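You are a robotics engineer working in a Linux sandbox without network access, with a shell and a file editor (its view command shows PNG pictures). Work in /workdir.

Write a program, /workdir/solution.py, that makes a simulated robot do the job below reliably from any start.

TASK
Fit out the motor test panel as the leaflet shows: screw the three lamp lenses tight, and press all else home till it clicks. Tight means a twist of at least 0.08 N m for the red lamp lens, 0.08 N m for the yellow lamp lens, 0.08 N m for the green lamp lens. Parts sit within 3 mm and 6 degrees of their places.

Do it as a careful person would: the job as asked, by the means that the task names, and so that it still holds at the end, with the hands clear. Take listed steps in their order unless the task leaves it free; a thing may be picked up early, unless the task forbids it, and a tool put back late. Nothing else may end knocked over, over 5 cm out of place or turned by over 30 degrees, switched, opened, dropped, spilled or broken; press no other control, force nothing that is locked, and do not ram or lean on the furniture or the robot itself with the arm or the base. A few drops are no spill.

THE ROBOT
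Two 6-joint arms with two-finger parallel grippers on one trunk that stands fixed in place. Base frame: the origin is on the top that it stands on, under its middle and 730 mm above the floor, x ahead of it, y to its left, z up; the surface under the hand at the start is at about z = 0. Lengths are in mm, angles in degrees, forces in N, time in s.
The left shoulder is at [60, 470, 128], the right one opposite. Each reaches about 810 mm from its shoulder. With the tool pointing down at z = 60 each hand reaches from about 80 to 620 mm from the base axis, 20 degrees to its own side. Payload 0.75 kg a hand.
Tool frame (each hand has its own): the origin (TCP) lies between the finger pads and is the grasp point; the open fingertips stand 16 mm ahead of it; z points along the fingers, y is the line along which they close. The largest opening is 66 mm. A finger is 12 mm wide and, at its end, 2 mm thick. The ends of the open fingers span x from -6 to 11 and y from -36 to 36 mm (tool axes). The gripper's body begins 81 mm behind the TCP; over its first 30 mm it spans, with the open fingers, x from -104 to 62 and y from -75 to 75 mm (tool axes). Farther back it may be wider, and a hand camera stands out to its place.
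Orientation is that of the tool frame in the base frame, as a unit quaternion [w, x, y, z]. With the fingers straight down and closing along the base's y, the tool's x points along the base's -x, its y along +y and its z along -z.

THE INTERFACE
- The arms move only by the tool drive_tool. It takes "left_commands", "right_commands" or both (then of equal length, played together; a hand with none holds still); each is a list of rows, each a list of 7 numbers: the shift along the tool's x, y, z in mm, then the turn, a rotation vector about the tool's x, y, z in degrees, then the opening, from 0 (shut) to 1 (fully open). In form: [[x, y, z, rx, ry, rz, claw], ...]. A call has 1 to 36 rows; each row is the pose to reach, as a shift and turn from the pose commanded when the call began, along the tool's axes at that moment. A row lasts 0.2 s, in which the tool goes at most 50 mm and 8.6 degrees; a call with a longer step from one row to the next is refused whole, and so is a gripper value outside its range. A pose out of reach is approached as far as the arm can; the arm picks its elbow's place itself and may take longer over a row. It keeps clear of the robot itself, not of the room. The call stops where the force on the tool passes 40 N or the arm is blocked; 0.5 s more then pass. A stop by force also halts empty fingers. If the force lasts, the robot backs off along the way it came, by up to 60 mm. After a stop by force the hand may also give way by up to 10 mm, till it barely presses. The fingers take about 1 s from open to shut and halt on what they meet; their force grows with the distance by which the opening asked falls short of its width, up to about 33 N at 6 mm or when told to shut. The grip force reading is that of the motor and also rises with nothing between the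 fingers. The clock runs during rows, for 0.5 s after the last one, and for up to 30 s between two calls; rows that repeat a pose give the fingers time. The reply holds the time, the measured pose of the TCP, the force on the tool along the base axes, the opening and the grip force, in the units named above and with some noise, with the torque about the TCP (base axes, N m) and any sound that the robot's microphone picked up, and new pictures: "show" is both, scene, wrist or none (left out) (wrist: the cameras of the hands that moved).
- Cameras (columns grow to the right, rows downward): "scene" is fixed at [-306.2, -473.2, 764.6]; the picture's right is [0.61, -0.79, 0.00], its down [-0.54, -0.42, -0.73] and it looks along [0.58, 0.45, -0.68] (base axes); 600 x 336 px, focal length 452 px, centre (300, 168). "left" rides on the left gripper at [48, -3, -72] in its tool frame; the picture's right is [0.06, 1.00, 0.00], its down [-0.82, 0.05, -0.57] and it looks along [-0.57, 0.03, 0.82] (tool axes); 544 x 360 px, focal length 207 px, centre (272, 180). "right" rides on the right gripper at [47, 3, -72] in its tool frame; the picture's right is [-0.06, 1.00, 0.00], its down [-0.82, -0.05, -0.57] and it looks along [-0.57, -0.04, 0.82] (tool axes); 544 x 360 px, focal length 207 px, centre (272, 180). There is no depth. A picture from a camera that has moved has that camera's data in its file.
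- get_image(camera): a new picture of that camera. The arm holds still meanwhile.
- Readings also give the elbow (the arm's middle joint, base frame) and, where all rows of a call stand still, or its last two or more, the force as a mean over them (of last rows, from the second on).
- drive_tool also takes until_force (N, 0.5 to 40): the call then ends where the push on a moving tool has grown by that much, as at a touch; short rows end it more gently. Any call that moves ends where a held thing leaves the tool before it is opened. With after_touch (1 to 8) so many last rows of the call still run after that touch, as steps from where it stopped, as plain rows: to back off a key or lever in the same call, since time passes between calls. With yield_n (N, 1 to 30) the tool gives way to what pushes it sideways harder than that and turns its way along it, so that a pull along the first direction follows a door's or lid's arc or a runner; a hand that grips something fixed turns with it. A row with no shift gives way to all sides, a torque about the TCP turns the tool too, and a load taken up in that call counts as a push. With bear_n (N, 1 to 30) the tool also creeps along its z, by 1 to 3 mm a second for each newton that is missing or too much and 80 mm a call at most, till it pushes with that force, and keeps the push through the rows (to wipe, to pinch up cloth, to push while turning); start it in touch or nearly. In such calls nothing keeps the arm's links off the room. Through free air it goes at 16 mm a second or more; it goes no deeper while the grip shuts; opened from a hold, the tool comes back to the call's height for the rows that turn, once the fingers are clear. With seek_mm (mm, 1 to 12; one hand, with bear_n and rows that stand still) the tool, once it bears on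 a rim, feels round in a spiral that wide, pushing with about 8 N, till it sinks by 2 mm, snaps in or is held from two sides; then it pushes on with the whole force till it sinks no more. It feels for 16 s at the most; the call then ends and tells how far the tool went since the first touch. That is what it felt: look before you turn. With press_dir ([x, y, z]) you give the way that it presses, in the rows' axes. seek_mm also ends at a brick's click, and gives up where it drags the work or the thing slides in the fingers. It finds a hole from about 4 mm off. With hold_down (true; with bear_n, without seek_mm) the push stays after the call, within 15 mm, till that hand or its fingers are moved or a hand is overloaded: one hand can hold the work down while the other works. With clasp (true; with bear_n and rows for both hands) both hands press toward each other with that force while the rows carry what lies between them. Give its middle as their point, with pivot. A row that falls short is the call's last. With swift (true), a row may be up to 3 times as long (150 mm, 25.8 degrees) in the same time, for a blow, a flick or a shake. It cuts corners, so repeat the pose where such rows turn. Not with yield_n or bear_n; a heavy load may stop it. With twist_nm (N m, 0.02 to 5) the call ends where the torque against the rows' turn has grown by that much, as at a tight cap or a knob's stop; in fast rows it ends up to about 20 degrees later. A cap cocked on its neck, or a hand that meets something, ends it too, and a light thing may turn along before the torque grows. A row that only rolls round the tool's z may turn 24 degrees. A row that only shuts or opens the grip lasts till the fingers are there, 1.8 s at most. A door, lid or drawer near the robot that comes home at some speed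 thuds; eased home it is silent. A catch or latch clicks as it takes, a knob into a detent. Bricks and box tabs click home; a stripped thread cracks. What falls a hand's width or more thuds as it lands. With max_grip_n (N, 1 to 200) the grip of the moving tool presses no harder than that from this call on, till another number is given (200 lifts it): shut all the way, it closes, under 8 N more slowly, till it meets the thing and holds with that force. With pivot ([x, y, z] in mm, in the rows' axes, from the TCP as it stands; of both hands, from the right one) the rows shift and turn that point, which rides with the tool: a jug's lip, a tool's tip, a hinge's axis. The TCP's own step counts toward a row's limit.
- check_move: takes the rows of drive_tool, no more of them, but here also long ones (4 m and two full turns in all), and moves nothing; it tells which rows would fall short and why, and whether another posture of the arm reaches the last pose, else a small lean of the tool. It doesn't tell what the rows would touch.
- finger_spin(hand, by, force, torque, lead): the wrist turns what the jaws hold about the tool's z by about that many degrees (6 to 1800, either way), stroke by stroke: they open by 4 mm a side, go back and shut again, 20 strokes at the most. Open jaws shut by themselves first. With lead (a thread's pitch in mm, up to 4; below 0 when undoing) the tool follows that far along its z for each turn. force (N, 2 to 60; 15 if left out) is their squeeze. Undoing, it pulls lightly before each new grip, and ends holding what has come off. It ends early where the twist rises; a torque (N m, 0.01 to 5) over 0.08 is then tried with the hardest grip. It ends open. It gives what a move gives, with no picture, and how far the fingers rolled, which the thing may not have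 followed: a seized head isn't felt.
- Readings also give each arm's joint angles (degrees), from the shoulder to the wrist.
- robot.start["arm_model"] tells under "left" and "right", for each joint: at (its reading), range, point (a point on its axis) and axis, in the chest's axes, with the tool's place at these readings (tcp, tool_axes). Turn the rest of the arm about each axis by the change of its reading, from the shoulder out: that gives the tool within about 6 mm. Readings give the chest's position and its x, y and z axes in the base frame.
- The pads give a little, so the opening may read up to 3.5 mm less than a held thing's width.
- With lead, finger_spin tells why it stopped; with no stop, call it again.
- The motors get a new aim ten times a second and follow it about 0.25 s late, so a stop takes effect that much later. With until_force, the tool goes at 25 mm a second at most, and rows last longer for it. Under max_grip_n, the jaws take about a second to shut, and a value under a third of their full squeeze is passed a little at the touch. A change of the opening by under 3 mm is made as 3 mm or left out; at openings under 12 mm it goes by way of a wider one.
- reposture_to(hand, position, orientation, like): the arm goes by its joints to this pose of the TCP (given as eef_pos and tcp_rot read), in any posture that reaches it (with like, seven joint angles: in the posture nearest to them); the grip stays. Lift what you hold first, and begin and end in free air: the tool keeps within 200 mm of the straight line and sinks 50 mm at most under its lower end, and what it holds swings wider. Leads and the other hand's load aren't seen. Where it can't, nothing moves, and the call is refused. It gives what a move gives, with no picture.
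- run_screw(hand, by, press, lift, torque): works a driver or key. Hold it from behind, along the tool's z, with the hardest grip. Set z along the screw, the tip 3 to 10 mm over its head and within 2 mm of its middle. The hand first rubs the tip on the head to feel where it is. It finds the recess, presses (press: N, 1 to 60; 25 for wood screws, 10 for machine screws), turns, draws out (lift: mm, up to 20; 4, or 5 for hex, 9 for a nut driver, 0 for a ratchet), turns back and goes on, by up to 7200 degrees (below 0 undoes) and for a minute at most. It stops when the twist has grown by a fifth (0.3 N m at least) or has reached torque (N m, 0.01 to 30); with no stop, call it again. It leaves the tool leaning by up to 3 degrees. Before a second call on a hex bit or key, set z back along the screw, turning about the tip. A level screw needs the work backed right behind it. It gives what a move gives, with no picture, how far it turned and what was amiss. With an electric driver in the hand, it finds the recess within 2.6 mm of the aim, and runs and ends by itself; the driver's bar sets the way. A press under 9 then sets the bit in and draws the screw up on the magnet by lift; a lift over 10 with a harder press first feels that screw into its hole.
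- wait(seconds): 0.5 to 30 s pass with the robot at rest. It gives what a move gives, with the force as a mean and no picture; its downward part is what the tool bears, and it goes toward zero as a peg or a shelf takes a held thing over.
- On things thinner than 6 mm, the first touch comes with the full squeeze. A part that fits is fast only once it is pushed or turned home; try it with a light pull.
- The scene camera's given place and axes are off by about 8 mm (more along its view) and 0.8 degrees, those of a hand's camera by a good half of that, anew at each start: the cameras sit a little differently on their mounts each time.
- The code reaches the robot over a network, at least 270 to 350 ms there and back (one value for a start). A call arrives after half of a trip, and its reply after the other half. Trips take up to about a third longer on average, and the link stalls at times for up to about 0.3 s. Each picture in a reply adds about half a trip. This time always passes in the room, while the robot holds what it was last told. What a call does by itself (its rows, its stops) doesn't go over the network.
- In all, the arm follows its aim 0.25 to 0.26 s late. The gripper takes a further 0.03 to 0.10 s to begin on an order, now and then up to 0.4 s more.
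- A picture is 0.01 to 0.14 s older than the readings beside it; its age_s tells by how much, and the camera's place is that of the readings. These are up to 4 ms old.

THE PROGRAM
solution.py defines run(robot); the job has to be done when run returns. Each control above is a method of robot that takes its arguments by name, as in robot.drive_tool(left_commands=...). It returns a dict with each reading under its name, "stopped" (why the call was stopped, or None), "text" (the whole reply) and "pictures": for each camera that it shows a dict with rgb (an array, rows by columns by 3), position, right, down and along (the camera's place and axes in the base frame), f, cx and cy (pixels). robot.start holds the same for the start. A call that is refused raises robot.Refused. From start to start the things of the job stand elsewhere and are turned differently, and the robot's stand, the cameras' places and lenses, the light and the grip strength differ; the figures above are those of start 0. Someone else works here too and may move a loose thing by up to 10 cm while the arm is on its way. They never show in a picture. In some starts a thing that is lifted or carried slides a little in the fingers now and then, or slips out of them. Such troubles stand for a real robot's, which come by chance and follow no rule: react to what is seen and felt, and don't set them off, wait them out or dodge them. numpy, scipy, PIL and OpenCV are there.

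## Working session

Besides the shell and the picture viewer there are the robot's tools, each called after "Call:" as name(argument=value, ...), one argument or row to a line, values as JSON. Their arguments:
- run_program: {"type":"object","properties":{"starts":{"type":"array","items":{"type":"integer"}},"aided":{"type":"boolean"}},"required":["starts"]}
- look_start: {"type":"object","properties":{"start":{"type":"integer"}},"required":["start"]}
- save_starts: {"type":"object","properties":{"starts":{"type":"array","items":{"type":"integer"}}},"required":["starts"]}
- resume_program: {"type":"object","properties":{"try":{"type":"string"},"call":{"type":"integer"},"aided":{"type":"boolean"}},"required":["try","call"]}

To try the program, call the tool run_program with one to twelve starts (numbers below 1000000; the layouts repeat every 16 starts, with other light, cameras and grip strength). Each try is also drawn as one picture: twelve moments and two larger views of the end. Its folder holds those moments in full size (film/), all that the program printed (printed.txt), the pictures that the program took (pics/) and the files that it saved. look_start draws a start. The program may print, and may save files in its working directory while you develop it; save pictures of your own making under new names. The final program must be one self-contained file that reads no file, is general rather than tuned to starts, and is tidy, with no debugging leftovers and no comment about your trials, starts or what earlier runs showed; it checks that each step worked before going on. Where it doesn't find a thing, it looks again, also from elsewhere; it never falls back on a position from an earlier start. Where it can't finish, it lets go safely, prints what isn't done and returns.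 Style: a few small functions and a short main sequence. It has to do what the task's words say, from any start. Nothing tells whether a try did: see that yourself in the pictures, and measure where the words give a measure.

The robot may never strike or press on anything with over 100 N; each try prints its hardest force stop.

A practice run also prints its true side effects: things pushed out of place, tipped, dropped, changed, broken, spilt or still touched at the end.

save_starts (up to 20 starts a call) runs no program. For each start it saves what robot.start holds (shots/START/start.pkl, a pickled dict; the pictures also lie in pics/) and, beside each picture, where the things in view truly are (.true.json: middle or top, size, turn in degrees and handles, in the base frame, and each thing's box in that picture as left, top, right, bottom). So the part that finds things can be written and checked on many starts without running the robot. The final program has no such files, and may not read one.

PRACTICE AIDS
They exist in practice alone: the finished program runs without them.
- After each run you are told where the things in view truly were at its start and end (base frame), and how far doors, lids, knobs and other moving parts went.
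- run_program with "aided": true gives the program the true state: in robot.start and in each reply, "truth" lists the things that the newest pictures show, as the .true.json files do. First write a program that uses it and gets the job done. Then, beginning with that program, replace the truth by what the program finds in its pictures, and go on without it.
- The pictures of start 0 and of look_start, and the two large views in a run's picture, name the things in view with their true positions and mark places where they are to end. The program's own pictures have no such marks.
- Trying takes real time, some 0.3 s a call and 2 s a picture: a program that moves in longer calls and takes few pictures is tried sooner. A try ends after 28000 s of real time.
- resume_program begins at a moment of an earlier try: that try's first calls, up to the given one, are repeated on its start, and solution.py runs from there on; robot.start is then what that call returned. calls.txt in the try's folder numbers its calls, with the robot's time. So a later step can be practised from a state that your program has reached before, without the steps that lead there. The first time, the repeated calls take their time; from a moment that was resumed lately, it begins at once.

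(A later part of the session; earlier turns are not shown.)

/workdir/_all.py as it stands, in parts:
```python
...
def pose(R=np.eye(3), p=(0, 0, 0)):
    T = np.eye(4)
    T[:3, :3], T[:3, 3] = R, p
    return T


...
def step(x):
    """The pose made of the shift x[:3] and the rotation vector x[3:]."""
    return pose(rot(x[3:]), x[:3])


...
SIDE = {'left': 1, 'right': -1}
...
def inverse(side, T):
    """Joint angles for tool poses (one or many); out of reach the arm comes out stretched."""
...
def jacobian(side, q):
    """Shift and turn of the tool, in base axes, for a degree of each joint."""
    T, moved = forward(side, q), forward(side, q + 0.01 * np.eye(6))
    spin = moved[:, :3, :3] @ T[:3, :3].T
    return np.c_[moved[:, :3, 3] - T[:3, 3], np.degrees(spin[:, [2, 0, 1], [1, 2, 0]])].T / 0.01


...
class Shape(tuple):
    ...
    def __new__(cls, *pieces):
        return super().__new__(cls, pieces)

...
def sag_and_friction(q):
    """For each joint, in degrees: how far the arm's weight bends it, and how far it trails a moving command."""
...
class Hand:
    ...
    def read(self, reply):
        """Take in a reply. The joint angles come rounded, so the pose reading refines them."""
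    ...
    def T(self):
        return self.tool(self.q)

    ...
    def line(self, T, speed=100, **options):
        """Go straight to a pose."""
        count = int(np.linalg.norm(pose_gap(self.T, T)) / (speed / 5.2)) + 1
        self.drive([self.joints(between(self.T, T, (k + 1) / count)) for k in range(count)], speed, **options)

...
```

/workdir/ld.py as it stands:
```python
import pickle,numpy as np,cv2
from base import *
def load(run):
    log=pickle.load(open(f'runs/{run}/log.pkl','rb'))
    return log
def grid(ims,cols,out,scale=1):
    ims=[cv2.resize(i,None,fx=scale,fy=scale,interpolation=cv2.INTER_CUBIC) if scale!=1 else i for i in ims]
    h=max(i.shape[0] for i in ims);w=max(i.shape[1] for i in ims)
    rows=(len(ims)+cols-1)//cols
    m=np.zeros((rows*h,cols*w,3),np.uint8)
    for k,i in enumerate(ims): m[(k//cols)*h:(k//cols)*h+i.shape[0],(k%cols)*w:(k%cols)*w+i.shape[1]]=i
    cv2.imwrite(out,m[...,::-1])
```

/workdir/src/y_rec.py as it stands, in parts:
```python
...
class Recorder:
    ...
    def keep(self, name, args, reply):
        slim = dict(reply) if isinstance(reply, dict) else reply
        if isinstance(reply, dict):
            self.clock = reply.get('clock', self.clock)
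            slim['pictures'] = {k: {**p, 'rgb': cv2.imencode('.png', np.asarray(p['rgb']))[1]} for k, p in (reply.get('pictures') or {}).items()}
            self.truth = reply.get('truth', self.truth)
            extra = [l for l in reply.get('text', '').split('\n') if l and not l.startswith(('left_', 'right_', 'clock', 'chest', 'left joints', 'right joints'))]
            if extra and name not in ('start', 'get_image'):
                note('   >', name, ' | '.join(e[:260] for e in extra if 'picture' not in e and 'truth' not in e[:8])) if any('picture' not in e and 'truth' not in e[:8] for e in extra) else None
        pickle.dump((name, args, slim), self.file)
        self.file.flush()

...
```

Call:
run_program(
  starts=[16,1,2,3,7],
  aided=true,
)

```text
start 16: the program ran to its end; ended at 227 s after 79 calls; force stops 0; side effects: none; picture: runs/007_start16/film.png
truly, at the start (base frame, mm): cartridge fuse middle [344.0, 235.0, 16.0], turned 83.0 degrees; cartridge fuse middle [148.0, 327.0, 7.0], turned 131.0 degrees; cartridge fuse middle [187.0, 240.0, 16.0], turned -121.0 degrees; fuse cover middle [353.0, 449.0, 31.0], turned -66.0 degrees; black capacitor middle [371.0, 285.0, 27.0], turned 117.0 degrees; white capacitor middle [239.0, 378.0, 24.0], turned -97.0 degrees; link plug middle [282.0, -387.0, 7.0], turned 142.0 degrees; link plug middle [223.0, -183.0, 16.0], turned -107.0 degrees; link plug middle [186.0, -239.0, 16.0], turned 98.0 degrees; orange relay middle [189.0, -327.0, 26.0], turned -92.0 degrees; blue timer middle [389.0, -355.0, 26.0], turned -57.0 degrees; red lamp lens middle [275.0, -183.0, 22.0], turned 15.0 degrees; yellow lamp lens middle [321.0, -104.0, 13.0], turned -2.0 degrees; green lamp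 lens middle [217.0, -379.0, 13.0], turned 146.0 degrees; test panel middle [280.0, 50.0, 26.0], turned -90.0 degrees; relay board middle [285.0, -245.0, 10.0], turned -90.0 degrees
truly, at the end (base frame, mm): cartridge fuse middle [342.0, 235.0, 16.0], turned 83.0 degrees; cartridge fuse middle [148.0, 327.0, 7.0], turned 131.0 degrees; cartridge fuse middle [183.0, 239.0, 16.0], turned -122.0 degrees; fuse cover middle [353.0, 448.0, 31.0], turned -67.0 degrees; black capacitor middle [352.0, 155.0, 62.0], turned -94.0 degrees; white capacitor middle [352.0, 95.0, 59.0], turned -176.0 degrees; link plug middle [282.0, -387.0, 7.0], turned 142.0 degrees; link plug middle [223.0, -183.0, 16.0], turned -107.0 degrees; link plug middle [186.0, -239.0, 16.0], turned 98.0 degrees; orange relay middle [189.0, -327.0, 26.0], turned -92.0 degrees; blue timer middle [389.0, -355.0, 26.0], turned -57.0 degrees; red lamp lens middle [275.0, -183.0, 22.0], turned 15.0 degrees; yellow lamp lens middle [321.0, -104.0, 13.0], turned -2.0 degrees; green lamp lens middle [217.0, -379.0, 13.0], turned 146.0 degrees; test panel middle [280.0, 50.0, 26.0], turned -90.0 degrees; test panel leaflet middle [570.0, 65.0, 133.0], turned -93.0 degrees
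cpu 35.983835564

start 1: the program ran to its end; ended at 247 s after 88 calls; force stops 1, the hardest at 40 N; side effects: none; picture: runs/007_start1/film.png
truly, at the start (base frame, mm): cartridge fuse middle [234.0, 204.0, 16.0], turned 6.0 degrees; cartridge fuse middle [160.0, 192.0, 7.0], turned -164.0 degrees; cartridge fuse middle [211.0, 405.0, 16.0], turned 48.0 degrees; fuse cover middle [404.0, 416.0, 27.0], turned -135.0 degrees; black capacitor middle [314.0, 202.0, 27.0], turned 110.0 degrees; white capacitor middle [285.0, 405.0, 24.0], turned 87.0 degrees; link plug middle [153.0, -328.0, 7.0], turned 167.0 degrees; link plug middle [166.0, -201.0, 9.0], turned -180.0 degrees; link plug middle [277.0, -353.0, 26.0], turned 137.0 degrees; orange relay middle [353.0, -432.0, 17.0], turned -11.0 degrees; blue timer middle [277.0, -235.0, 26.0], turned 155.0 degrees; red lamp lens middle [210.0, -364.0, 22.0], turned -2.0 degrees; yellow lamp lens middle [412.0, -202.0, 13.0], turned 17.0 degrees; green lamp lens middle [410.0, -424.0, 13.0], turned -174.0 degrees; test panel middle [280.0, 0.0, 26.0], turned -90.0 degrees; test panel leaflet middle [570.0, -36.0, 133.0], turned -90.0 degrees
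truly, at the end (base frame, mm): cartridge fuse middle [234.0, 204.0, 16.0], turned 6.0 degrees; cartridge fuse middle [160.0, 192.0, 7.0], turned -164.0 degrees; cartridge fuse middle [211.0, 405.0, 16.0], turned 48.0 degrees; fuse cover middle [404.0, 416.0, 27.0], turned -135.0 degrees; black capacitor middle [314.0, 202.0, 27.0], turned 110.0 degrees; white capacitor middle [285.0, 405.0, 24.0], turned 87.0 degrees; link plug middle [153.0, -328.0, 7.0], turned 167.0 degrees; link plug middle [166.0, -201.0, 9.0], turned -180.0 degrees; link plug middle [277.0, -353.0, 26.0], turned 137.0 degrees; orange relay middle [352.0, -33.0, 63.0], turned -90.0 degrees; blue timer middle [352.0, -98.0, 64.0], turned -90.0 degrees; red lamp lens middle [210.0, -364.0, 22.0], turned -2.0 degrees; yellow lamp lens middle [412.0, -202.0, 13.0], turned 17.0 degrees; green lamp lens middle [410.0, -424.0, 13.0], turned -174.0 degrees; test panel middle [280.0, 0.0, 26.0], turned -90.0 degrees; test panel leaflet middle [570.0, -36.0, 133.0], turned -90.0 degrees
cpu 36.458408745

start 2: the program crashed; ended at 244 s after 91 calls; force stops 1, the hardest at 42 N; side effects: tp case is still touched; tp fuse is still touched; picture: runs/007_start2/film.png
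truly, at the start (base frame, mm): cartridge fuse middle [191.0, 395.0, 7.0], turned -12.0 degrees; cartridge fuse middle [225.0, 421.0, 16.0], turned 5.0 degrees; cartridge fuse middle [391.0, 301.0, 16.0], turned 11.0 degrees; fuse cover middle [328.0, 425.0, 31.0], turned 108.0 degrees; black capacitor middle [332.0, 238.0, 27.0], turned 16.0 degrees; white capacitor middle [446.0, 445.0, 20.0], turned 54.0 degrees; link plug middle [293.0, -381.0, 7.0], turned -99.0 degrees; link plug middle [211.0, -184.0, 16.0], turned -160.0 degrees; link plug middle [143.0, -208.0, 7.0], turned 163.0 degrees; orange relay middle [420.0, -321.0, 22.0], turned 26.0 degrees; blue timer middle [128.0, -313.0, 17.0], turned -168.0 degrees; red lamp lens middle [270.0, -158.0, 22.0], turned -132.0 degrees; yellow lamp lens middle [415.0, -257.0, 13.0], turned -107.0 degrees; green lamp lens middle [204.0, -376.0, 13.0], turned 58.0 degrees; test panel middle [280.0, 50.0, 26.0], turned -90.0 degrees; relay board middle [285.0, -245.0, 10.0], turned -90.0 degrees
truly, at the end (base frame, mm): cartridge fuse middle [279.0, 88.0, 52.0], turned -89.0 degrees; cartridge fuse middle [300.0, 160.0, 55.0], turned -94.0 degrees; fuse cover middle [328.0, 425.0, 31.0], turned 108.0 degrees; black capacitor middle [336.0, 238.0, 27.0], turned -3.0 degrees; white capacitor middle [446.0, 445.0, 20.0], turned 54.0 degrees; link plug middle [293.0, -381.0, 7.0], turned -99.0 degrees; link plug middle [211.0, -184.0, 16.0], turned -160.0 degrees; link plug middle [143.0, -208.0, 7.0], turned 163.0 degrees; orange relay middle [420.0, -321.0, 22.0], turned 26.0 degrees; blue timer middle [128.0, -313.0, 17.0], turned -168.0 degrees; red lamp lens middle [270.0, -158.0, 22.0], turned -132.0 degrees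; green lamp lens middle [204.0, -376.0, 13.0], turned 58.0 degrees; test panel middle [280.0, 50.0, 26.0], turned -90.0 degrees; fuse board middle [318.0, 350.0, 12.0], turned -88.0 degrees; test panel leaflet middle [565.0, 80.0, 133.0], turned -86.0 degrees; relay board middle [285.0, -245.0, 10.0], turned -90.0 degrees
Traceback (most recent call last):
  File "solution.py", line 1374, in run
    do_part(bench, bench.parts[k], seats[k])
    ~~~~~~~^^^^^^^^^^^^^^^^^^^^^^^^^^^^^^^^^
  File "solution.py", line 1357, in do_part
    return seat_experiment(bench, part, hand, tool, width, gap, seat, first)
  File "solution.py", line 1315, in seat_experiment
    hand.line(shifted(tool, z * Z), 30)
    ~~~~~~~~~^^^^^^^^^^^^^^^^^^^^^^^^^^
  File "solution.py", line 641, in line
    self.drive([self.joints(between(self.T, T, (k + 1) / count)) for k in range(count)], speed, **options)
    ~~~~~~~~~~^^^^^^^^^^^^^^^^^^^^^^^^^^^^^^^^^^^^^^^^^^^^^^^^^^^^^^^^^^^^^^^^^^^^^^^^^^^^^^^^^^^^^^^^^^^^
  File "solution.py", line 636, in drive
    raise Trouble(f'the {self.name} hand was stopped: {stopped}')
<run_path>.Trouble: the left hand was stopped: stopped in row 7 (left hand): the force on the tool passed its limit at 42 N (the readings are from after the stop); the commanded pose is now the measured one

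start 3: the program ran to its end; ended at 180 s after 57 calls; force stops 1, the hardest at 40 N; side effects: none; picture: runs/007_start3/film.png
truly, at the start (base frame, mm): cartridge fuse middle [372.0, 208.0, 16.0], turned 2.0 degrees; cartridge fuse middle [270.0, 429.0, 13.0], turned 175.0 degrees; cartridge fuse middle [257.0, 318.0, 16.0], turned 134.0 degrees; fuse cover middle [386.0, 372.0, 31.0], turned -76.0 degrees; black capacitor middle [251.0, 255.0, 27.0], turned -34.0 degrees; white capacitor middle [415.0, 246.0, 24.0], turned 126.0 degrees; link plug middle [277.0, -309.0, 16.0], turned -161.0 degrees; link plug middle [408.0, -328.0, 16.0], turned 58.0 degrees; link plug middle [472.0, -429.0, 7.0], turned -4.0 degrees; orange relay middle [219.0, -258.0, 25.0], turned -174.0 degrees; blue timer middle [345.0, -264.0, 26.0], turned 16.0 degrees; red lamp lens middle [251.0, -383.0, 22.0], turned 168.0 degrees; yellow lamp lens middle [288.0, -241.0, 22.0], turned -141.0 degrees; green lamp lens middle [445.0, -258.0, 22.0], turned -134.0 degrees; test panel middle [330.0, 0.0, 26.0], turned -90.0 degrees; relay board middle [341.0, -309.0, 10.0], turned -84.0 degrees
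truly, at the end (base frame, mm): cartridge fuse middle [372.0, 208.0, 16.0], turned 2.0 degrees; cartridge fuse middle [270.0, 429.0, 13.0], turned 175.0 degrees; cartridge fuse middle [257.0, 318.0, 16.0], turned 134.0 degrees; fuse cover middle [386.0, 372.0, 31.0], turned -76.0 degrees; black capacitor middle [251.0, 255.0, 27.0], turned -34.0 degrees; white capacitor middle [415.0, 246.0, 24.0], turned 126.0 degrees; link plug middle [277.0, -309.0, 16.0], turned -161.0 degrees; link plug middle [408.0, -328.0, 16.0], turned 58.0 degrees; link plug middle [330.0, -70.0, 50.0], turned -89.0 degrees; orange relay middle [219.0, -258.0, 25.0], turned -174.0 degrees; blue timer middle [345.0, -264.0, 26.0], turned 16.0 degrees; red lamp lens middle [251.0, -383.0, 22.0], turned 168.0 degrees; yellow lamp lens middle [288.0, -241.0, 22.0], turned -141.0 degrees; green lamp lens middle [445.0, -258.0, 22.0], turned -134.0 degrees; test panel middle [330.0, 0.0, 26.0], turned -90.0 degrees; relay board middle [341.0, -309.0, 10.0], turned -84.0 degrees
cpu 39.323368023

start 7: the program ran to its end; ended at 435 s after 83 calls; force stops 0; side effects: none; picture: runs/007_start7/film.png
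truly, at the start (base frame, mm): cartridge fuse middle [294.0, 151.0, 7.0], turned -87.0 degrees; cartridge fuse middle [242.0, 277.0, 16.0], turned -95.0 degrees; cartridge fuse middle [211.0, 421.0, 7.0], turned -54.0 degrees; fuse cover middle [315.0, 388.0, 31.0], turned 36.0 degrees; black capacitor middle [170.0, 233.0, 18.0], turned 176.0 degrees; white capacitor middle [546.0, 366.0, 15.0], turned 38.0 degrees; link plug middle [213.0, -240.0, 9.0], turned 178.0 degrees; link plug middle [352.0, -249.0, 16.0], turned -100.0 degrees; link plug middle [420.0, -319.0, 16.0], turned -74.0 degrees; orange relay middle [230.0, -368.0, 26.0], turned -72.0 degrees; blue timer middle [316.0, -371.0, 40.0], turned -94.0 degrees; red lamp lens middle [333.0, -189.0, 22.0], turned 52.0 degrees; yellow lamp lens middle [327.0, -316.0, 22.0], turned 22.0 degrees; green lamp lens middle [304.0, -244.0, 22.0], turned -16.0 degrees; test panel middle [330.0, 0.0, 26.0], turned -90.0 degrees; relay board middle [330.0, -297.0, 10.0], turned -94.0 degrees
truly, at the end (base frame, mm): cartridge fuse middle [294.0, 151.0, 7.0], turned -87.0 degrees; cartridge fuse middle [242.0, 277.0, 16.0], turned -95.0 degrees; cartridge fuse middle [211.0, 421.0, 7.0], turned -54.0 degrees; fuse cover middle [315.0, 388.0, 31.0], turned 36.0 degrees; black capacitor middle [170.0, 233.0, 18.0], turned 176.0 degrees; white capacitor middle [546.0, 366.0, 15.0], turned 38.0 degrees; link plug middle [213.0, -240.0, 9.0], turned 178.0 degrees; link plug middle [352.0, -249.0, 16.0], turned -100.0 degrees; link plug middle [420.0, -319.0, 16.0], turned -73.0 degrees; orange relay middle [230.0, -368.0, 26.0], turned -72.0 degrees; blue timer middle [316.0, -371.0, 40.0], turned -94.0 degrees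; red lamp lens middle [333.0, -189.0, 22.0], turned 52.0 degrees; yellow lamp lens middle [258.0, 0.0, 53.0], turned -130.0 degrees; green lamp lens middle [258.0, -75.0, 53.0], turned -173.0 degrees; test panel middle [330.0, 0.0, 26.0], turned -90.0 degrees; relay board middle [330.0, -297.0, 10.0], turned -94.0 degrees
cpu 33.223031528
```

```bash
cd /workdir; sed -n '16,200p' runs/007_start16/notes.txt | cut -c1-330; echo; sed -n '16,200p' runs/007_start1/notes.txt | cut -c1-330
```

```text
32 121s locate black capacitor 0.68 383 [398.12 302.54 27.13 110.6 29.38 -112. ] [-0.39 -0.02 -0. ]
32 121s take 1.19 left [366.54 285.07 29.93] 44.49 51.80
33 125s last look 0.76 254 [-0.54 0.46 0.08]
35 129s at grip [-0.4 -0.23 -0.57 0.03 0.21 0.02] [-1.6 2.9 -0.7]
36 131s shut 34.40 35.80 28.90 [0.08 0.01 0.08 -0.07 -0.05 0.08] [-0.6 -1.2 -0.6]
37 133s in hand 0.82 173 [-0.01 -0.04 0.11 0.13 -0.5 -0.16]
37 133s put 0.55 True [353.68 155.55 69.66] 46.28 51.80
39 140s in hand 0.79 346 [0.04 0.03 -0.11 0.3 -0.2 -0.36]
39 140s sight False
40 142s STATE above black capacitor
40 142s above [-0.54 0.14 11.2 0.02 0.31 0.13] [1.5 -1.6 -0.8]
41 144s down 9 [-0.46 -0.26 8.82 0.04 -0.01 0.24] [1.3 -4.6 -0.4] 34.40
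42 146s down 6 [-0.53 -0.19 6.83 -0.04 -0.24 0.13] [0.3 -2.4 0.8] 34.40
43 148s down 3 [-0.63 -0.13 6.29 0.01 -0.19 0.1 ] [-1.5 1.4 3.1] 34.40
44 149s down 0 [-0.75 -0.08 4.42 -0.04 -0.36 0.07] [-6. 10.2 1.5] 34.40
45 151s down -3 [-0.76 -0.07 4.24 -0.05 -0.41 0.14] [-5.2 5.2 4.6] 34.40
46 153s down -6 [-0.86 -0.13 3.62 -0.03 -0.59 0.32] [-4.6 3.5 8.7] 34.40
47 155s > drive_tool heard: snap
47 155s down -10 [-0.6 -0.22 -0.22 0.04 -0.73 -0.03] [-2.9 2.6 9.3] 34.40
48 155s in hand 0.72 173 [0.21 0.03 0.16 0.24 0.24 -0.41]
49 158s bear [-0.32 0.13 -0.72 -0.02 -0.88 -0.13] [-3.7 -3. 27.6] 34.40
49 158s in hand 0.72 173 [0.49 0.08 0.09 0.81 -0.62 0.01]
50 160s after [-0.32 0.11 -0.86 -0.08 -0.95 -0.14] [-4.9 -1. 27. ] 34.40
51 162s open [-0.38 0.19 -0.77 -0.08 -0.96 -0.1 ] [3.3 -6.6 1.9] 52.40
52 164s up [-1.63 -0.38 31.78 1.2 0.54 -0.09] [-1.5 1.8 -6. ] 52.40
55 171s result 0.76 [-0.32 0.67 -0.17 0.77 -0.13 77.6 ]
57 177s locate white capacitor 0.89 261 [214.09 382.89 24.06 7.56 89.83 -2.78] [-0.07 -0.41 -0.6 ]
57 177s take 1.71 left [254.4 378.24 28.56] 45.13 46.20
58 181s last look 0.92 125 [-0. 0.05 0.48]
60 185s at grip [0.13 -0.18 -0.04 0. 0.22 -0.15] [1. -1.2 0.3]
61 186s shut 28.80 30.20 28.80 [0.02 -0.36 0.08 -0.14 0.02 0.06] [0.6 -1.6 1.7]
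62 189s in hand 0.79 122 [0.36 0.23 -0.54 0.83 -0.03 -1.09]
62 189s put 0.59 True [350.89 97.46 73.79] 43.93 46.20
63 194s in hand 0.66 242 [0.02 -0.04 -0.09 -0.22 -0.24 -0.18]
63 194s sight True
64 196s STATE above white capacitor
64 196s above [0.11 0.22 11.7 0.05 0.19 0.19] [1. -4.7 -0.2]
65 198s down 9 [-0.29 0.02 8.23 -0.11 0.29 0.06] [0.5 1.3 -3.1] 28.50
66 200s down 6 [-0.08 -0.11 8.26 -0.03 -0.15 -0.06] [-1. -3. 1.9] 28.50
67 202s down 3 [-0.34 0.01 8.15 -0.02 -0.49 -0.19] [-6.3 7.3 4.2] 28.50
68 203s down 0 [-0.22 0.01 8.13 -0.29 -0.52 0.01] [-6.6 6.8 9.3] 28.50
69 205s down -3 [0.27 -0.05 8.11 -0.4 -0.98 -0.13] [-7.8 9. 10.4] 28.50
70 207s down -6 [0.32 -0.04 8.16 -0.48 -1.07 -0.21] [-8.8 14.7 10.8] 28.50
71 210s down -10 [1.45 -0.36 8.32 -0.68 -1.4 -0.25] [-10.3 10.4 15.9] 28.30
72 210s in hand 0.40 119 [-0.86 0.08 -1.78 0.4 -5.05 -0.25]
73 213s bear [2.44 -0.44 0.46 -1.28 -1.83 -0.17] [-16.4 16.5 29. ] 28.50
73 213s in hand 0.41 123 [-1.61 0.02 -2.5 0. -4.49 -0.11]
74 214s after [2.62 -0.55 0.38 -1.22 -1.95 -0.27] [-16.2 15.7 29.1] 28.50
75 217s open [2.76 -0.61 0.78 -0.99 -2.05 -0.52] [-0.7 2.8 -1.2] 46.50
76 219s up [-0.59 0.63 30.1 1.15 0.36 -0.18] [-0.3 1.4 -6.4] 46.50
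79 227s result 0.74 [-0.13 -0.01 1.43 0.26 -0.61 2.29]

32 123s locate orange relay 0.78 284 [331.71 -433.47 18.28 -62.83 77.47 -79.07] [-0.3 0.05 0.13]
32 123s take 1.52 right [363.42 -440.4 22.53] 44.21 50.00
33 127s last look 0.81 112 [0.27 0.32 0.13]
35 131s at grip [0.41 0.28 1.28 0.11 0.1 0.07] [6.1 -0.8 -0.2]
36 133s shut 33.10 34 32.80 [0.03 0.58 -0.15 0.05 -0.05 0.04] [6.8 0.9 0.9]
37 135s in hand 0.78 110 [-0.21 0.08 0.67 0.15 0.51 0.31]
37 135s put 0.60 True [352.66 -45.99 76.52] 45.22 50.00
39 142s in hand 0.81 220 [-0.07 -0.04 0.03 0.5 0.27 0.17]
39 142s sight True
44 152s STATE above orange relay
44 152s above [0.39 0.6 11.94 0.04 -0.15 -0.13] [3.3 4.5 -2. ]
45 153s down 9 [-0.35 -0.55 9.39 -0.2 0.07 -0.01] [-2.4 -0.8 -2.7] 33.10
46 155s down 6 [0.43 -0.47 9.08 0.02 0.1 -0.18] [6.1 3.4 -0.7] 33.10
47 157s down 3 [0.37 -0.4 8.42 0.17 -0.15 -0.02] [-0.9 -3.1 3.1] 33.10
48 159s down 0 [0.37 -0.4 6.89 0.47 -0.05 -0.1 ] [0.6 -2.6 2.8] 33.10
49 161s down -3 [0.12 -0.09 6.15 0.57 -0.19 -0.15] [-8.5 -7.9 3.9] 33.10
50 163s down -6 [0.23 -0.02 4.73 0.78 -0.24 -0.17] [-2.9 -6.4 6.1] 33.10
51 165s down -10 [0.3 0.61 0.7 0.87 -0.24 -0.02] [-8.8 -10.3 7.5] 33.10
52 165s in hand 0.62 114 [-0.37 -0.01 1.24 -0.19 5.93 0.16]
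53 169s bear [-0.1 4.09 -0.59 3.07 -1.15 0.62] [-13.2 -22.9 28.5] 33.10
53 169s in hand 0.64 120 [-0.99 0.11 -2.42 -0.43 6.79 0.45]
54 170s after [0. 4.22 -0.78 3.12 -1.13 0.51] [-15.5 -22.9 27.8] 33.10
55 172s open [2.16 1.73 -25.82 0.97 -0.45 -0.02] [-1.1 -2.3 4.6] 49.90
56 173s up [2. -1.45 19.26 -1.39 0.76 -0.75] [-1.1 -0.6 -7.7] 49.90
59 182s result 0.74 [0.82 1.52 2.03 -5.42 -1.01 0.29]
61 188s locate blue timer 0.78 303 [293.1 -247.82 26.53 -79.54 -51.7 51.21] [0.17 0.15 0.8 ]
61 188s take 1.16 right [267.98 -236.7 26.57] 45.64 50.00
62 192s last look 0.91 129 [-0.38 0.18 0.06]
64 197s at grip [-1.16 -0.88 -1. -0.04 0.18 -0.17] [-2.5 -4.7 -2.4]
66 200s shut 33.10 34 33.20 [-0.19 -0.21 -0.11 0.06 0.01 -0.14] [0.4 4.4 0.9]
67 202s in hand 0.91 132 [0.23 -0.14 -0.08 0.02 -0. 0.47]
67 202s put 0.60 True [351.92 -106.4 71.19] 44.16 50.00
68 208s in hand 0.85 264 [-0.06 0. 0.07 0.34 0.26 0.16]
68 208s sight True
73 217s STATE above blue timer
73 217s above [0.01 -0.57 11.76 -0.38 0.06 0.02] [-1.5 0.4 -3.5]
74 219s down 9 [-0.99 -1.07 9.28 -0.15 0.22 0.05] [-4.7 -3.3 -3. ] 33.10
75 221s down 6 [0.18 -0.78 8.93 -0.07 0.16 -0.2 ] [-4. -3.5 0.1] 33.10
76 222s down 3 [0.28 -0.91 7.83 0.25 0.07 -0.22] [-8.2 -5.6 0.3] 33.10
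77 224s down 0 [0.35 -0.76 6.61 0.34 0.12 -0.28] [-5.5 -6.4 2.6] 33.10
78 226s down -3 [0.25 0. 4.62 0.43 -0.05 -0.34] [-4.5 -4.6 6.5] 33.10
79 228s down -6 [0.29 0.38 3.78 0.65 -0.11 -0.22] [-8. -5.6 7.7] 33.10
80 230s down -10 [0.29 1.33 0.67 0.95 -0.11 -0.27] [-4.8 -5.6 6.9] 33.10
81 230s in hand 0.61 144 [-1.22 -0.02 -1.27 0.01 1.96 0.47]
82 234s bear [-0.08 2.37 -0.68 2.68 -1.07 0.41] [-14.2 -22.6 30.1] 33.10
82 234s in hand 0.56 142 [-0.85 0.07 -1.28 0.11 6.82 0.97]
83 236s > wait stops so far: 1, the hardest at 40 N | stopped (right hand): the force on the tool passed its limit at 40 N (the readings are from after the stop); the commanded pose is now the measured one
83 236s after [-0.02 2.41 -0.67 2.72 -1.02 0.35] [-4.6 -3.3 1.1] 33.10
84 237s > drive_tool stops so far: 1, the hardest at 40 N
84 237s open [-0.17 1.95 -1.06 2.5 -1.01 0.42] [-3. -2.1 -0.8] 49.90
85 239s > drive_tool stops so far: 1, the hardest at 40 N
85 239s up [0.57 -1.57 54.99 1.19 -0.07 -0.42] [-1.3 1. -8.6] 49.90
86 240s > reposture_to stops so far: 1, the hardest at 40 N
87 244s > drive_tool stops so far: 1, the hardest at 40 N
88 246s > drive_tool stops so far: 1, the hardest at 40 N
88 246s result 0.72 [0.77 1.26 1.02 -4.47 -0.86 0.33]
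```

```bash
cd /workdir && sed -i 's/if l and not l.startswith((/if l and not l.startswith(("stops so far", /' src/y_rec.py; for s in 2 3 7; do sed -n '16,200p' runs/007_start$s/notes.txt | grep -v "> [a-z_]* stops so far: [0-9]*, the hardest at [0-9]* N$" | cut -c1-400; echo; done; python3 - <<'E'
import pickle
f=open('/workdir/runs/007_start16/rec.pkl','rb')
for k in range(48): n,a,r=pickle.load(f)
print({k:v for k,v in r.items() if k not in('truth','pictures','text')})
E
```

```text
32 122s locate fuse 0.72 264 [224.85 423.29 15.96 -71. 71.37 77.46] [0.24 -0.34 0.48]
32 122s take 0.71 left [224.5 426.85 27.94] 0.36 29.50
33 127s last look 0.67 137 [-0.23 0.44 -0.84]
34 128s > drive_tool left hand out of reach, approached as far as the arm can: row 2 (row 2: the arm would meet the robot's body; short by 9.0 mm and 0.0 degrees)
35 130s at grip [-4.59 0.15 4.85 0.22 0.93 0.21] [-3.4 4.2 -2. ]
41 140s shut 12.90 13.50 32.80 [0.16 -0. 0.28 -0.24 0.05 -0.09] [2.3 -1.3 0.2]
42 142s in hand 0.75 85 [0.39 0.01 -1.56 -0.36 1.16 -0.89]
42 142s put 0.15 True [287.87 91.9 61.98] 7.02 29.50
43 146s in hand 0.59 170 [0.18 -0.14 -0.29 -0.53 -0.19 0.13]
43 146s sight True
49 157s STATE above fuse
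49 157s above [-2.43 1.01 15.45 0.14 0.78 0.04] [-1.4 3.1 -2.5]
50 159s down 10 [-2.85 0.59 13.75 0.06 0.73 0.08] [-2.9 5.6 -4.4] 12.90
51 160s down 7 [-2.34 -0.31 10.49 0.24 0.86 0.35] [0.6 -1.2 -0.4] 12.90
52 162s down 4 [-2.18 0.52 8.89 0.15 0.83 0.03] [1.9 -2.7 -0.6] 12.90
53 164s down 1 [-2.4 0.19 7.87 -0.05 0.68 0.1 ] [-0.2 0.3 3.5] 12.90
54 166s down -3 [-1.97 0.13 6.03 -0.24 0.55 0.35] [-4.5 8.1 3. ] 12.90
55 168s down -6 [-1.87 0.17 4.52 -0.54 0.55 0.4 ] [0.7 1.5 6.7] 12.90
56 170s down -10 [-1.76 0.14 4.12 -0.62 0.48 0.41] [-0.3 1.6 13.4] 12.90
57 170s in hand 0.66 86 [-0.67 -0.06 -2.1 0.23 5.49 -0.29]
58 173s bear [-0.19 -0.78 -1.94 -2.04 -0.55 0.23] [-3.4 11.1 27. ] 12.90
58 173s in hand 0.64 115 [-0.67 0.02 -6.58 0.47 9.11 -0.56]
59 175s after [-0.09 -0.8 -2.23 -2.06 -0.57 0.24] [-5.4 13. 25.1] 12.60
60 177s open [-0.14 -0.1 -2.25 -1.9 -0.48 0.26] [-1.5 2.5 -1.7] 29.60
61 179s up [-1.69 1.48 30.5 1.21 1.54 0.34] [1.1 -1.3 -7.4] 29.60
64 184s result 0.73 [-4.42 0.13 -0.92 0.31 7.28 4.99]
66 190s > drive_tool left hand out of reach, approached as far as the arm can: row 5 (row 5: the arm would meet the robot's body; short by 6.0 mm and 3.0 degrees)
66 190s locate fuse 0.27 282 [189.87 398.61 3.64 -57.5 74.25 62. ] [-1.02 1.5 -2.78]
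66 190s TROUBLE the fuse is not where it was
66 190s not loose fuse
68 195s locate fuse 0.77 283 [391.83 304.28 16.41 -77.99 64.12 77.48] [-0.31 0.07 0.34]
68 195s take 0.25 left [392.5 300.98 28.44] 0.60 29.50
69 200s last look 0.80 136 [0.28 -0.16 -0.48]
71 204s at grip [8.19 4.55 0.37 1.6 -0.69 1.95] [-7.4 3.6 -0.8]
77 214s shut 12.60 13.50 32.90 [0.25 0.09 0.1 -0.01 -0.03 0.11] [-3. 0.9 0.5]
78 216s in hand 0.77 84 [-0.13 0.23 -1.01 -0.31 0.08 -2.75]
78 216s put 0.18 True [279.78 162.47 58.73] 0.74 29.50
79 221s in hand 0.58 166 [-0. -0.08 0.03 -0.26 0.09 -0.27]
79 221s sight True
85 232s STATE above fuse
85 232s above [11.51 -1.39 8.85 1.22 -1.01 1.83] [-3.2 4.2 -0.3]
86 234s down 10 [12.94 -1.01 8.71 0.93 -1.29 1.85] [-3.4 3.5 3.8] 12.60
87 236s down 7 [14.48 -0.52 8.78 0.84 -1.46 1.9 ] [-1.6 2.8 11. ] 12.60
88 238s down 4 [16.65 -0.11 8.54 0.54 -2.1 1.82] [-1.6 5.6 11.9] 12.60
89 240s down 1 [17.77 -0.11 8.39 0.11 -2.32 1.82] [-4.1 10.4 11.5] 12.60
90 242s down -3 [19.16 -0.02 8.27 0.08 -2.44 2.11] [1.1 2.6 25.5] 12.60
91 244s > drive_tool stops so far: 1, the hardest at 42 N | stopped in row 7 (left hand): the force on the tool passed its limit at 42 N (the readings are from after the stop); the commanded pose is now the measured one
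91 244s TROUBLE the left hand was stopped: stopped in row 7 (left hand): the force on the tool passed its limit at 42 N (the readings are from after the stop); the commanded pose is now the measured one

32 124s locate link plug 0.90 168 [406.74 -322.19 16.35 82.59 -40.2 -46.03] [-0.53 0.08 0.57]
32 124s take inf left [390.98 -332.92 13.82] 88.60 31.50
34 130s locate link plug 0.85 165 [468.07 -431.26 6.94 13.37 -118.87 -124.46] [-0.15 -0.34 -1.5 ]
34 130s take 2.00 right [464.57 -415.45 19.32] 42.51 47.50
35 135s last look 0.93 83 [-0.6 0.39 0.33]
37 139s at grip [-1.59 0.12 -0.01 0.09 0.1 0.12] [-3.2 -1.9 -0.4]
39 142s shut 31.00 31.50 33.00 [-0.12 0.12 -0.1 0.05 0.02 -0.04] [0.1 0.1 0.7]
40 144s in hand 0.93 48 [0.44 -0.17 0.99 -0.13 -1.52 0.01]
40 144s put 0.59 True [324.03 -80.48 61.54] 45.80 47.50
41 149s in hand 0.93 96 [0.06 0.03 -0.02 0.04 0.08 -0.1 ]
41 149s sight True
42 152s STATE above link plug
42 152s above [0.49 -0.04 11.59 0.13 0.21 -0.13] [4.1 3.3 -1.6]
43 153s down 9 [0. -0.5 8.31 0.06 0.04 -0.13] [-1.7 -0.2 -2.7] 31.00
44 155s down 6 [0.07 0.6 7.13 0.32 -0.12 0.11] [2.3 2. -0.8] 31.00
45 156s down 3 [-0.32 0.11 3.87 0.23 0.07 -0.06] [0.5 0.6 -1.8] 31.00
46 158s down 0 [-0.17 0.04 1.61 0.25 -0.03 -0.07] [-1.1 3.1 -2.2] 31.00
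47 160s down -3 [0.08 0.43 1.44 0.63 0.06 -0.45] [1.5 -1.2 2.4] 31.00
48 162s down -6 [0.3 0.53 1.37 0.64 -0.33 -0. ] [-7.2 -7.4 4.8] 31.00
49 164s down -10 [0.19 0.67 1.09 1.14 -0.59 0.13] [-7.4 -9.4 9.4] 31.00
50 164s in hand 0.91 50 [1.01 -0.17 -0.95 -0.51 -2.32 0.07]
51 167s > drive_tool stops so far: 1, the hardest at 40 N | stopped in row 10 (right hand): the force on the tool passed its limit at 40 N (the readings are from after the stop); the commanded pose is now the measured one
51 167s bear [0.57 4.68 -1.46 3.25 -1.71 0.69] [-1. -2. 2.6] 31.00
51 167s in hand 0.90 55 [2.85 -0.19 -4.41 -0.55 -11.07 0.84]
52 168s after [0.46 4.68 -1.34 3.28 -1.66 0.73] [-3.7 -2.5 1.7] 31.00
53 170s open [0.57 4.79 -1.21 3.34 -1.68 0.72] [-1.8 -0.2 1.4] 47.90
54 172s up [-4.25 -1.28 55.18 1.32 -0.3 1.04] [-0.2 1.6 -7.9] 47.90
57 180s result 0.97 [-0.3 0.02 1.63 0.55 -0.92 -179.6 ]

32 119s locate yellow lamp lens 0.92 84 [321.36 -322.82 10.39 -2.46 -0.25 -1.21] [0.47 -0.46 1.15]
32 119s take 0.12 right [322.83 -319.36 31.27] 2.48 43.00
33 122s last look 0.95 33 [0.22 0.41 0.2 ]
35 126s at grip [-0.32 -0.24 -0.49 -0.19 0. 0. ] [-5.4 -2. -2.1]
36 128s shut 24.90 27 32.60 [0.42 0.21 0.29 0.01 -0.05 0.01] [-2.7 -1. 0.6]
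37 130s in hand 0.90 47 [2.01 0.12 -1.3 1.38 -5.37 -0. ]
37 130s put 0.08 True [257.01 -1.61 56.08] 5.79 43.00
38 134s in hand 0.86 94 [0.47 -0.04 -0.72 -0.07 -1.15 -0.1 ]
38 134s sight True
41 139s STATE above yellow lamp lens
41 139s above [0.4 -0.64 11.8 0.02 0.02 0.15] [-5.1 -10.3 -3.1]
42 141s down 9 [0.15 0.07 8.92 -0.07 0.04 -0.21] [-4.8 -10.5 -3.7] 24.90
43 142s down 6 [0.02 0.05 7.9 -0.12 -0.03 0.17] [0.3 0.9 -0.1] 24.90
44 144s down 3 [-0.28 -0.11 6.91 -0.08 -0.05 -0.15] [-4. -10.6 -0.2] 24.90
45 146s down 0 [-0.32 -0.14 6.89 0.29 -0.14 -0. ] [-3. -5.6 2.3] 24.90
46 148s down -3 [-0.28 -0.05 6.82 0.41 -0.15 0.06] [-3.1 -5.9 7.3] 24.90
47 150s down -6 [-0.29 -0.08 6.76 0.56 -0.24 0.06] [-0.2 -3.3 11.4] 24.90
48 152s down -10 [-0.41 -0.07 6.67 0.79 -0.33 0.09] [0.2 0.5 14.7] 24.90
49 152s in hand 0.90 48 [0.76 0.1 -0.66 0.53 -1.88 -0.06]
51 226s > finger_spin fingers rolled: 164.0 | strokes: 5
51 226s spin [-2.64 -3.94 6.46 -13.12 -14.97 -168.91] [0.7 2. 0.2] 65.50
52 261s > finger_spin stopped: the force on the tool changed by as much as was asked; the commanded pose is now the measured one | fingers rolled: 0.0 | strokes: 0
52 261s spin [1.21 -2.9 38.29 -13.48 -15.8 -168.78] [-4.8 -9.7 -4.5] 65.50
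53 262s open [1.29 -2.83 38.48 -13.45 -15.75 -168.79] [3.1 5. 1.5] 43.50
54 264s up [18.36 3.98 113.57 -13.15 -14.53 -169.58] [-9.4 -18.4 -6.6] 43.50
57 269s result 0.87 [-0.29 0.06 5.5 -1.67 -1.61 -6.62]
59 275s locate green lamp lens 0.85 93 [297.55 -250.26 10.58 -1.19 1.33 -0.03] [0.04 0.35 1.26]
59 275s take 0.10 right [300.16 -247.71 31.47] 1.79 43.00
60 280s last look 0.75 45 [0.27 0.39 -0.63]
62 284s at grip [1.03 1.25 -1.22 0.13 0.08 0.11] [-3.1 -1.5 -1.4]
64 287s shut 25.50 27 32.90 [-0.19 0.27 0.07 0.09 0.06 0.09] [1.6 2.8 -0.1]
65 290s in hand 0.87 48 [1.7 0.02 -1.5 -0.01 -4.6 -0.22]
65 290s put 0.06 True [249.89 -76.8 55.47] 5.84 43.00
66 294s in hand 0.87 96 [0.26 0.05 -0.43 0.36 -0.73 -0.47]
66 294s sight True
67 296s STATE above green lamp lens
67 296s above [-0.28 -0.41 11.05 0.04 -0.04 -0.08] [-2.2 -2.5 -0.7]
68 298s down 9 [0.99 1. 9.08 0.35 -0.13 0.09] [1.8 2.2 0.5] 25.50
69 299s down 6 [0.15 -0.07 7.01 0.2 -0.14 0.09] [3.5 6.5 6.4] 25.50
70 301s down 3 [0.1 -0.09 6.97 0.29 -0.21 -0.14] [0.8 5.4 9. ] 25.50
71 303s down 0 [0.11 -0.2 6.87 0.56 -0.34 0.4 ] [-2.2 -2.7 6.2] 25.50
72 305s down -3 [0.02 -0.05 6.63 0.68 -0.44 0.08] [-3.6 -5.1 9.6] 25.50
73 307s down -6 [0.14 -0.04 6.33 0.89 -0.43 0.11] [-2.6 -5.3 14.7] 25.50
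74 309s down -10 [-0.26 0.23 4.99 1.11 -0.52 -0.17] [-7.3 -15. 10.2] 24.90
75 309s in hand 0.89 49 [0.55 -0.04 -1.56 -0.43 -0.44 -0.12]
77 385s > finger_spin fingers rolled: 248.0 | strokes: 5 | stopped: the twist at the wrist rose to the torque asked for
77 385s spin [1.89 -1.23 -3.18 -10.49 14.53 164.74] [-1.2 0.2 -0.3] 65.50
78 424s > finger_spin fingers rolled: 98.0 | strokes: 3 | stopped: the grip shut on nothing
78 424s spin [4.34 -1.83 -1.8 8.87 -11.56 -141.28] [1.8 3.1 1.8] 28.70
79 426s open [4.19 -2.37 -1.59 8.79 -11.79 -141.22] [-1.7 -2.6 -0.5] 43.50
80 427s up [3.38 1.61 54.53 7.68 -13.49 -141.78] [1.2 1.6 -6.2] 43.50
83 435s result 0.89 [0.03 0.31 5.39 -1.48 -1.55 94.46]

{'stopped': None, 'clock': 155.1, 'left_eef_pos': [350.8, 155.3, 68.1], 'left_tcp_rot': [-0.246, 0.73, 0.56, 0.306], 'left_contact_force': [-2.9, 2.6, 9.3], 'left_torque': [0.13, 0.03, 0.07], 'left_finger_gap': 34.4, 'left_finger_force': 29.1, 'left_joint angles': [60.6, 41.2, 0.0, 69.9, -30.6, 104.1, -42.4], 'left_elbow': [179.0, 259.0, 314.1], 'right_eef_pos': [265.2, -446.0, 261.6], 'right_tcp_rot': [-0.008, 0.029, 0.999, -0.02], 'right_contact_force': [0.2, 0.3, -1.2], 'right_torque': [-0.04, 0.0, 0.01], 'right_finger_gap': 66.0, 'right_finger_force': 0.0, 'right_joint angles': [8.6, -27.6, 0.0, 110.0, -2.0, 99.0, 11.6], 'right_elbow': [-25.0, -483.0, 422.0], "left joints allow a turn about the tool's z of": [130.0, -210.0], 'chest position': [0.1, -0.1, 128.1], 'chest axes': [[1.0, 0.0, 0.0001], [0.0, 1.0, 0.0], [-0.0001, 0.0, 1.0]], 'heard': 'snap'}
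```

```bash
cd /workdir && cat >> dev.py <<'E'
def rec(run,pictures=False):
    f=open('/workdir/runs/%s/rec.pkl'%run,'rb');out=[]
    while True:
        try: n,a,r=pickle.load(f)
        except EOFError: return out
        if isinstance(r,dict):
            if pictures:
                for p in r['pictures'].values(): p['rgb']=cv2.imdecode(p['rgb'],1)
            out.append((n,a,r))
def notes_pic(run,lo,hi,out='v/a.png',cols=7):
    fs=[f for f in sorted(glob.glob('/workdir/runs/%s/n/*.jpg'%run)) if lo<=int(os.path.basename(f)[:4])<=hi]
    grid([cv2.imread(f)[...,::-1] for f in fs],cols,out)
E
cat > t7.py <<'E'
from dev import *
D=[]
for run in ['007_start16','007_start1','007_start3','007_start7']:
    aim={}
    for i,(n,a,r) in enumerate(rec(run)):
        if n=='reposture_to': aim[a['hand']]=pose(Rotation.from_quat(np.roll(a['orientation'],-1)).as_matrix(),a['position'])
        if n=='finger_spin': aim.pop(a['hand'],None)
        if n!='drive_tool': continue
        h='left' if 'left_commands' in a else 'right'
        if 'bear_n' in a or r['stopped'] or 'out of reach' in r['text']: aim.pop(h,None)
        if h not in aim: continue
        aim[h]=aim[h]@step(np.array(a[h+'_commands'][-1][:6]))
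        H=Hand.__new__(Hand);H.name,H.side=h,SIDE[h];H.read(r)
        J=jacobian(H.side,H.q);tau=np.degrees(J[:3].T@H.force/1000)+J[3:].T@np.array(r[h+'_torque'])
        D.append((H.q,inverse(H.side,aim[h])-H.q,tau,sag_and_friction(H.q)[0]))
q,dq,tau,sag=map(np.array,zip(*D));print(len(q))
for j in range(6):
    A=np.c_[tau[:,j],sag[:,j],np.ones(len(q))];c=np.linalg.lstsq(A,dq[:,j],rcond=None)[0];c2=np.linalg.lstsq(np.c_[dq[:,j],sag[:,j],np.ones(len(q))],tau[:,j],rcond=None)[0]
    print(j,c.round(3),'res',(A@c-dq[:,j]).std().round(3),'inv',(1/c2[0]).round(3),'range',np.percentile(dq[:,j]+sag[:,j],[0,10,90,100]),np.percentile(tau[:,j],[0,10,90,100]))
pickle.dump(D,open('stiff.pkl','wb'))
E
python3 t7.py; python3 -c "
from dev import *
notes_pic('007_start16',32,79)"
```

```text
257
0 [-0.02  0.    0.01] res 0.163 inv -5.645 range [-0.61 -0.15  0.19  0.78] [-2.29 -0.42  0.49  1.23]
1 [-0.2  -0.82 -0.05] res 0.371 inv -0.56 range [-1.38 -0.28  0.84  2.03] [-7.08 -1.58  1.21  2.8 ]
2 [-0.04 -0.12 -0.32] res 0.58 inv -2.985 range [-5.54 -0.29  0.39  2.06] [-4.26 -2.07  2.19  4.8 ]
3 [-0.2  -1.29  0.  ] res 0.196 inv -4.893 range [-0.66 -0.23  0.21  0.73] [-0.68 -0.25  0.25  0.85]
4 [-0.14 -0.24 -0.06] res 0.355 inv -1.099 range [-1.16 -0.42  0.23  2.76] [-2.9  -1.08  1.33  3.23]
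5 [-2.51 -0.    0.03] res 0.283 inv -16.722 range [-1.07 -0.4   0.26  0.86] [-0.15 -0.05  0.05  0.26]
```

View /workdir/v/a.png

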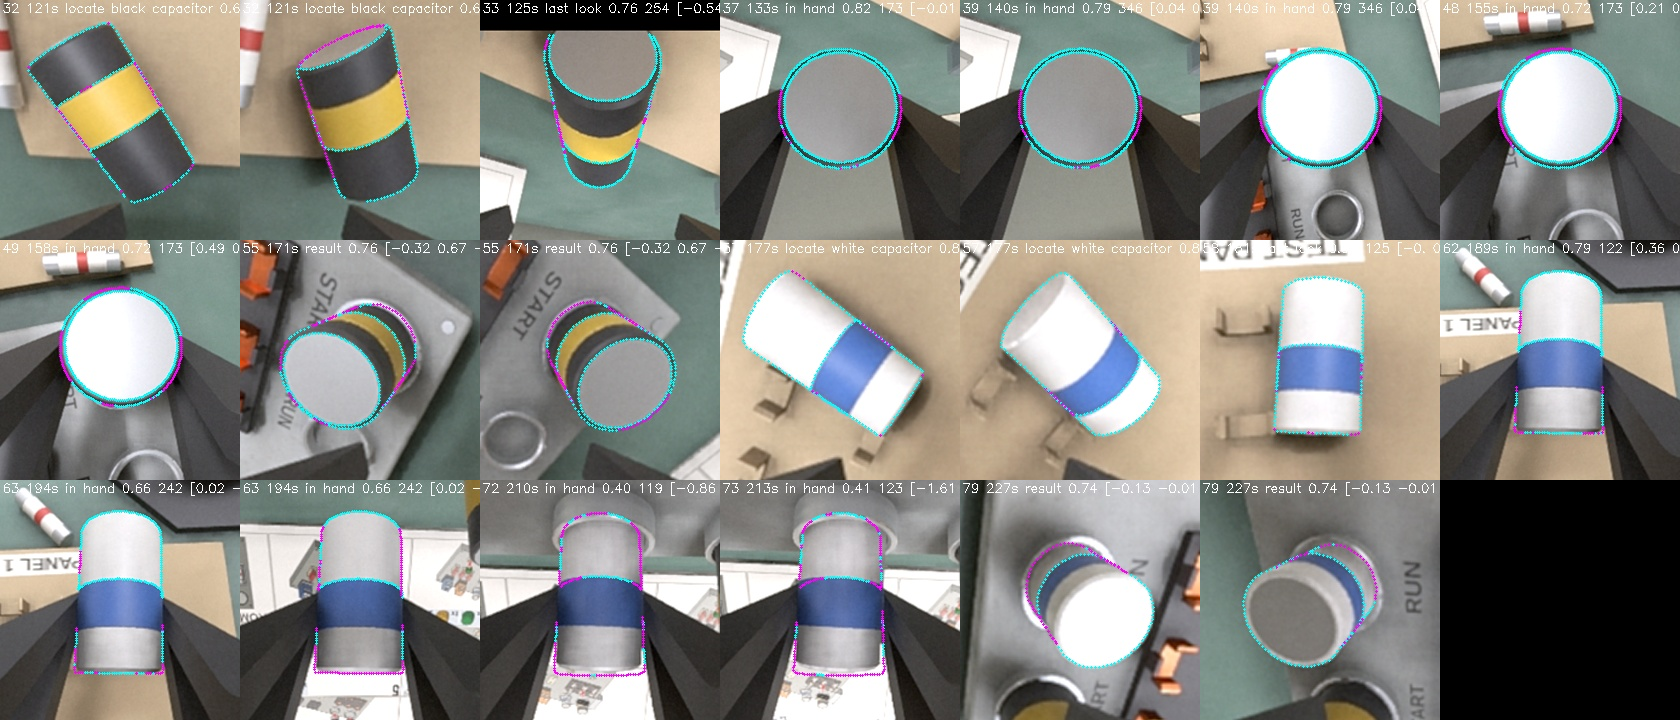

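```bash
cd /workdir && cat > t8.py <<'E'
from dev import *
D=pickle.load(open('stiff.pkl','rb'));q,dq,tau,sag=map(np.array,zip(*D))
ims=[]
for j in range(6):
    im=np.full((400,500,3),255,np.uint8);x=dq[:,j]+sag[:,j];y=tau[:,j]
    sx=230/min(abs(x).max(),3);sy=190/abs(y).max()
    cv2.line(im,(250,0),(250,400),(200,200,200));cv2.line(im,(0,200),(500,200),(200,200,200))
    for k,(a,b) in enumerate(zip(x,y)): cv2.circle(im,(int(250+a*sx),int(200-b*sy)),2,[(255,0,0),(0,150,0),(0,0,255),(0,0,0)][k*4//len(x)],-1)
    cv2.putText(im,'j%d x+-%.2f y+-%.2f'%(j,230/sx,190/sy),(5,15),0,.5,(0,0,0));ims.append(im)
grid(ims,3,'v/a.png')
E
python3 t8.py
```

```text
(no output)
```

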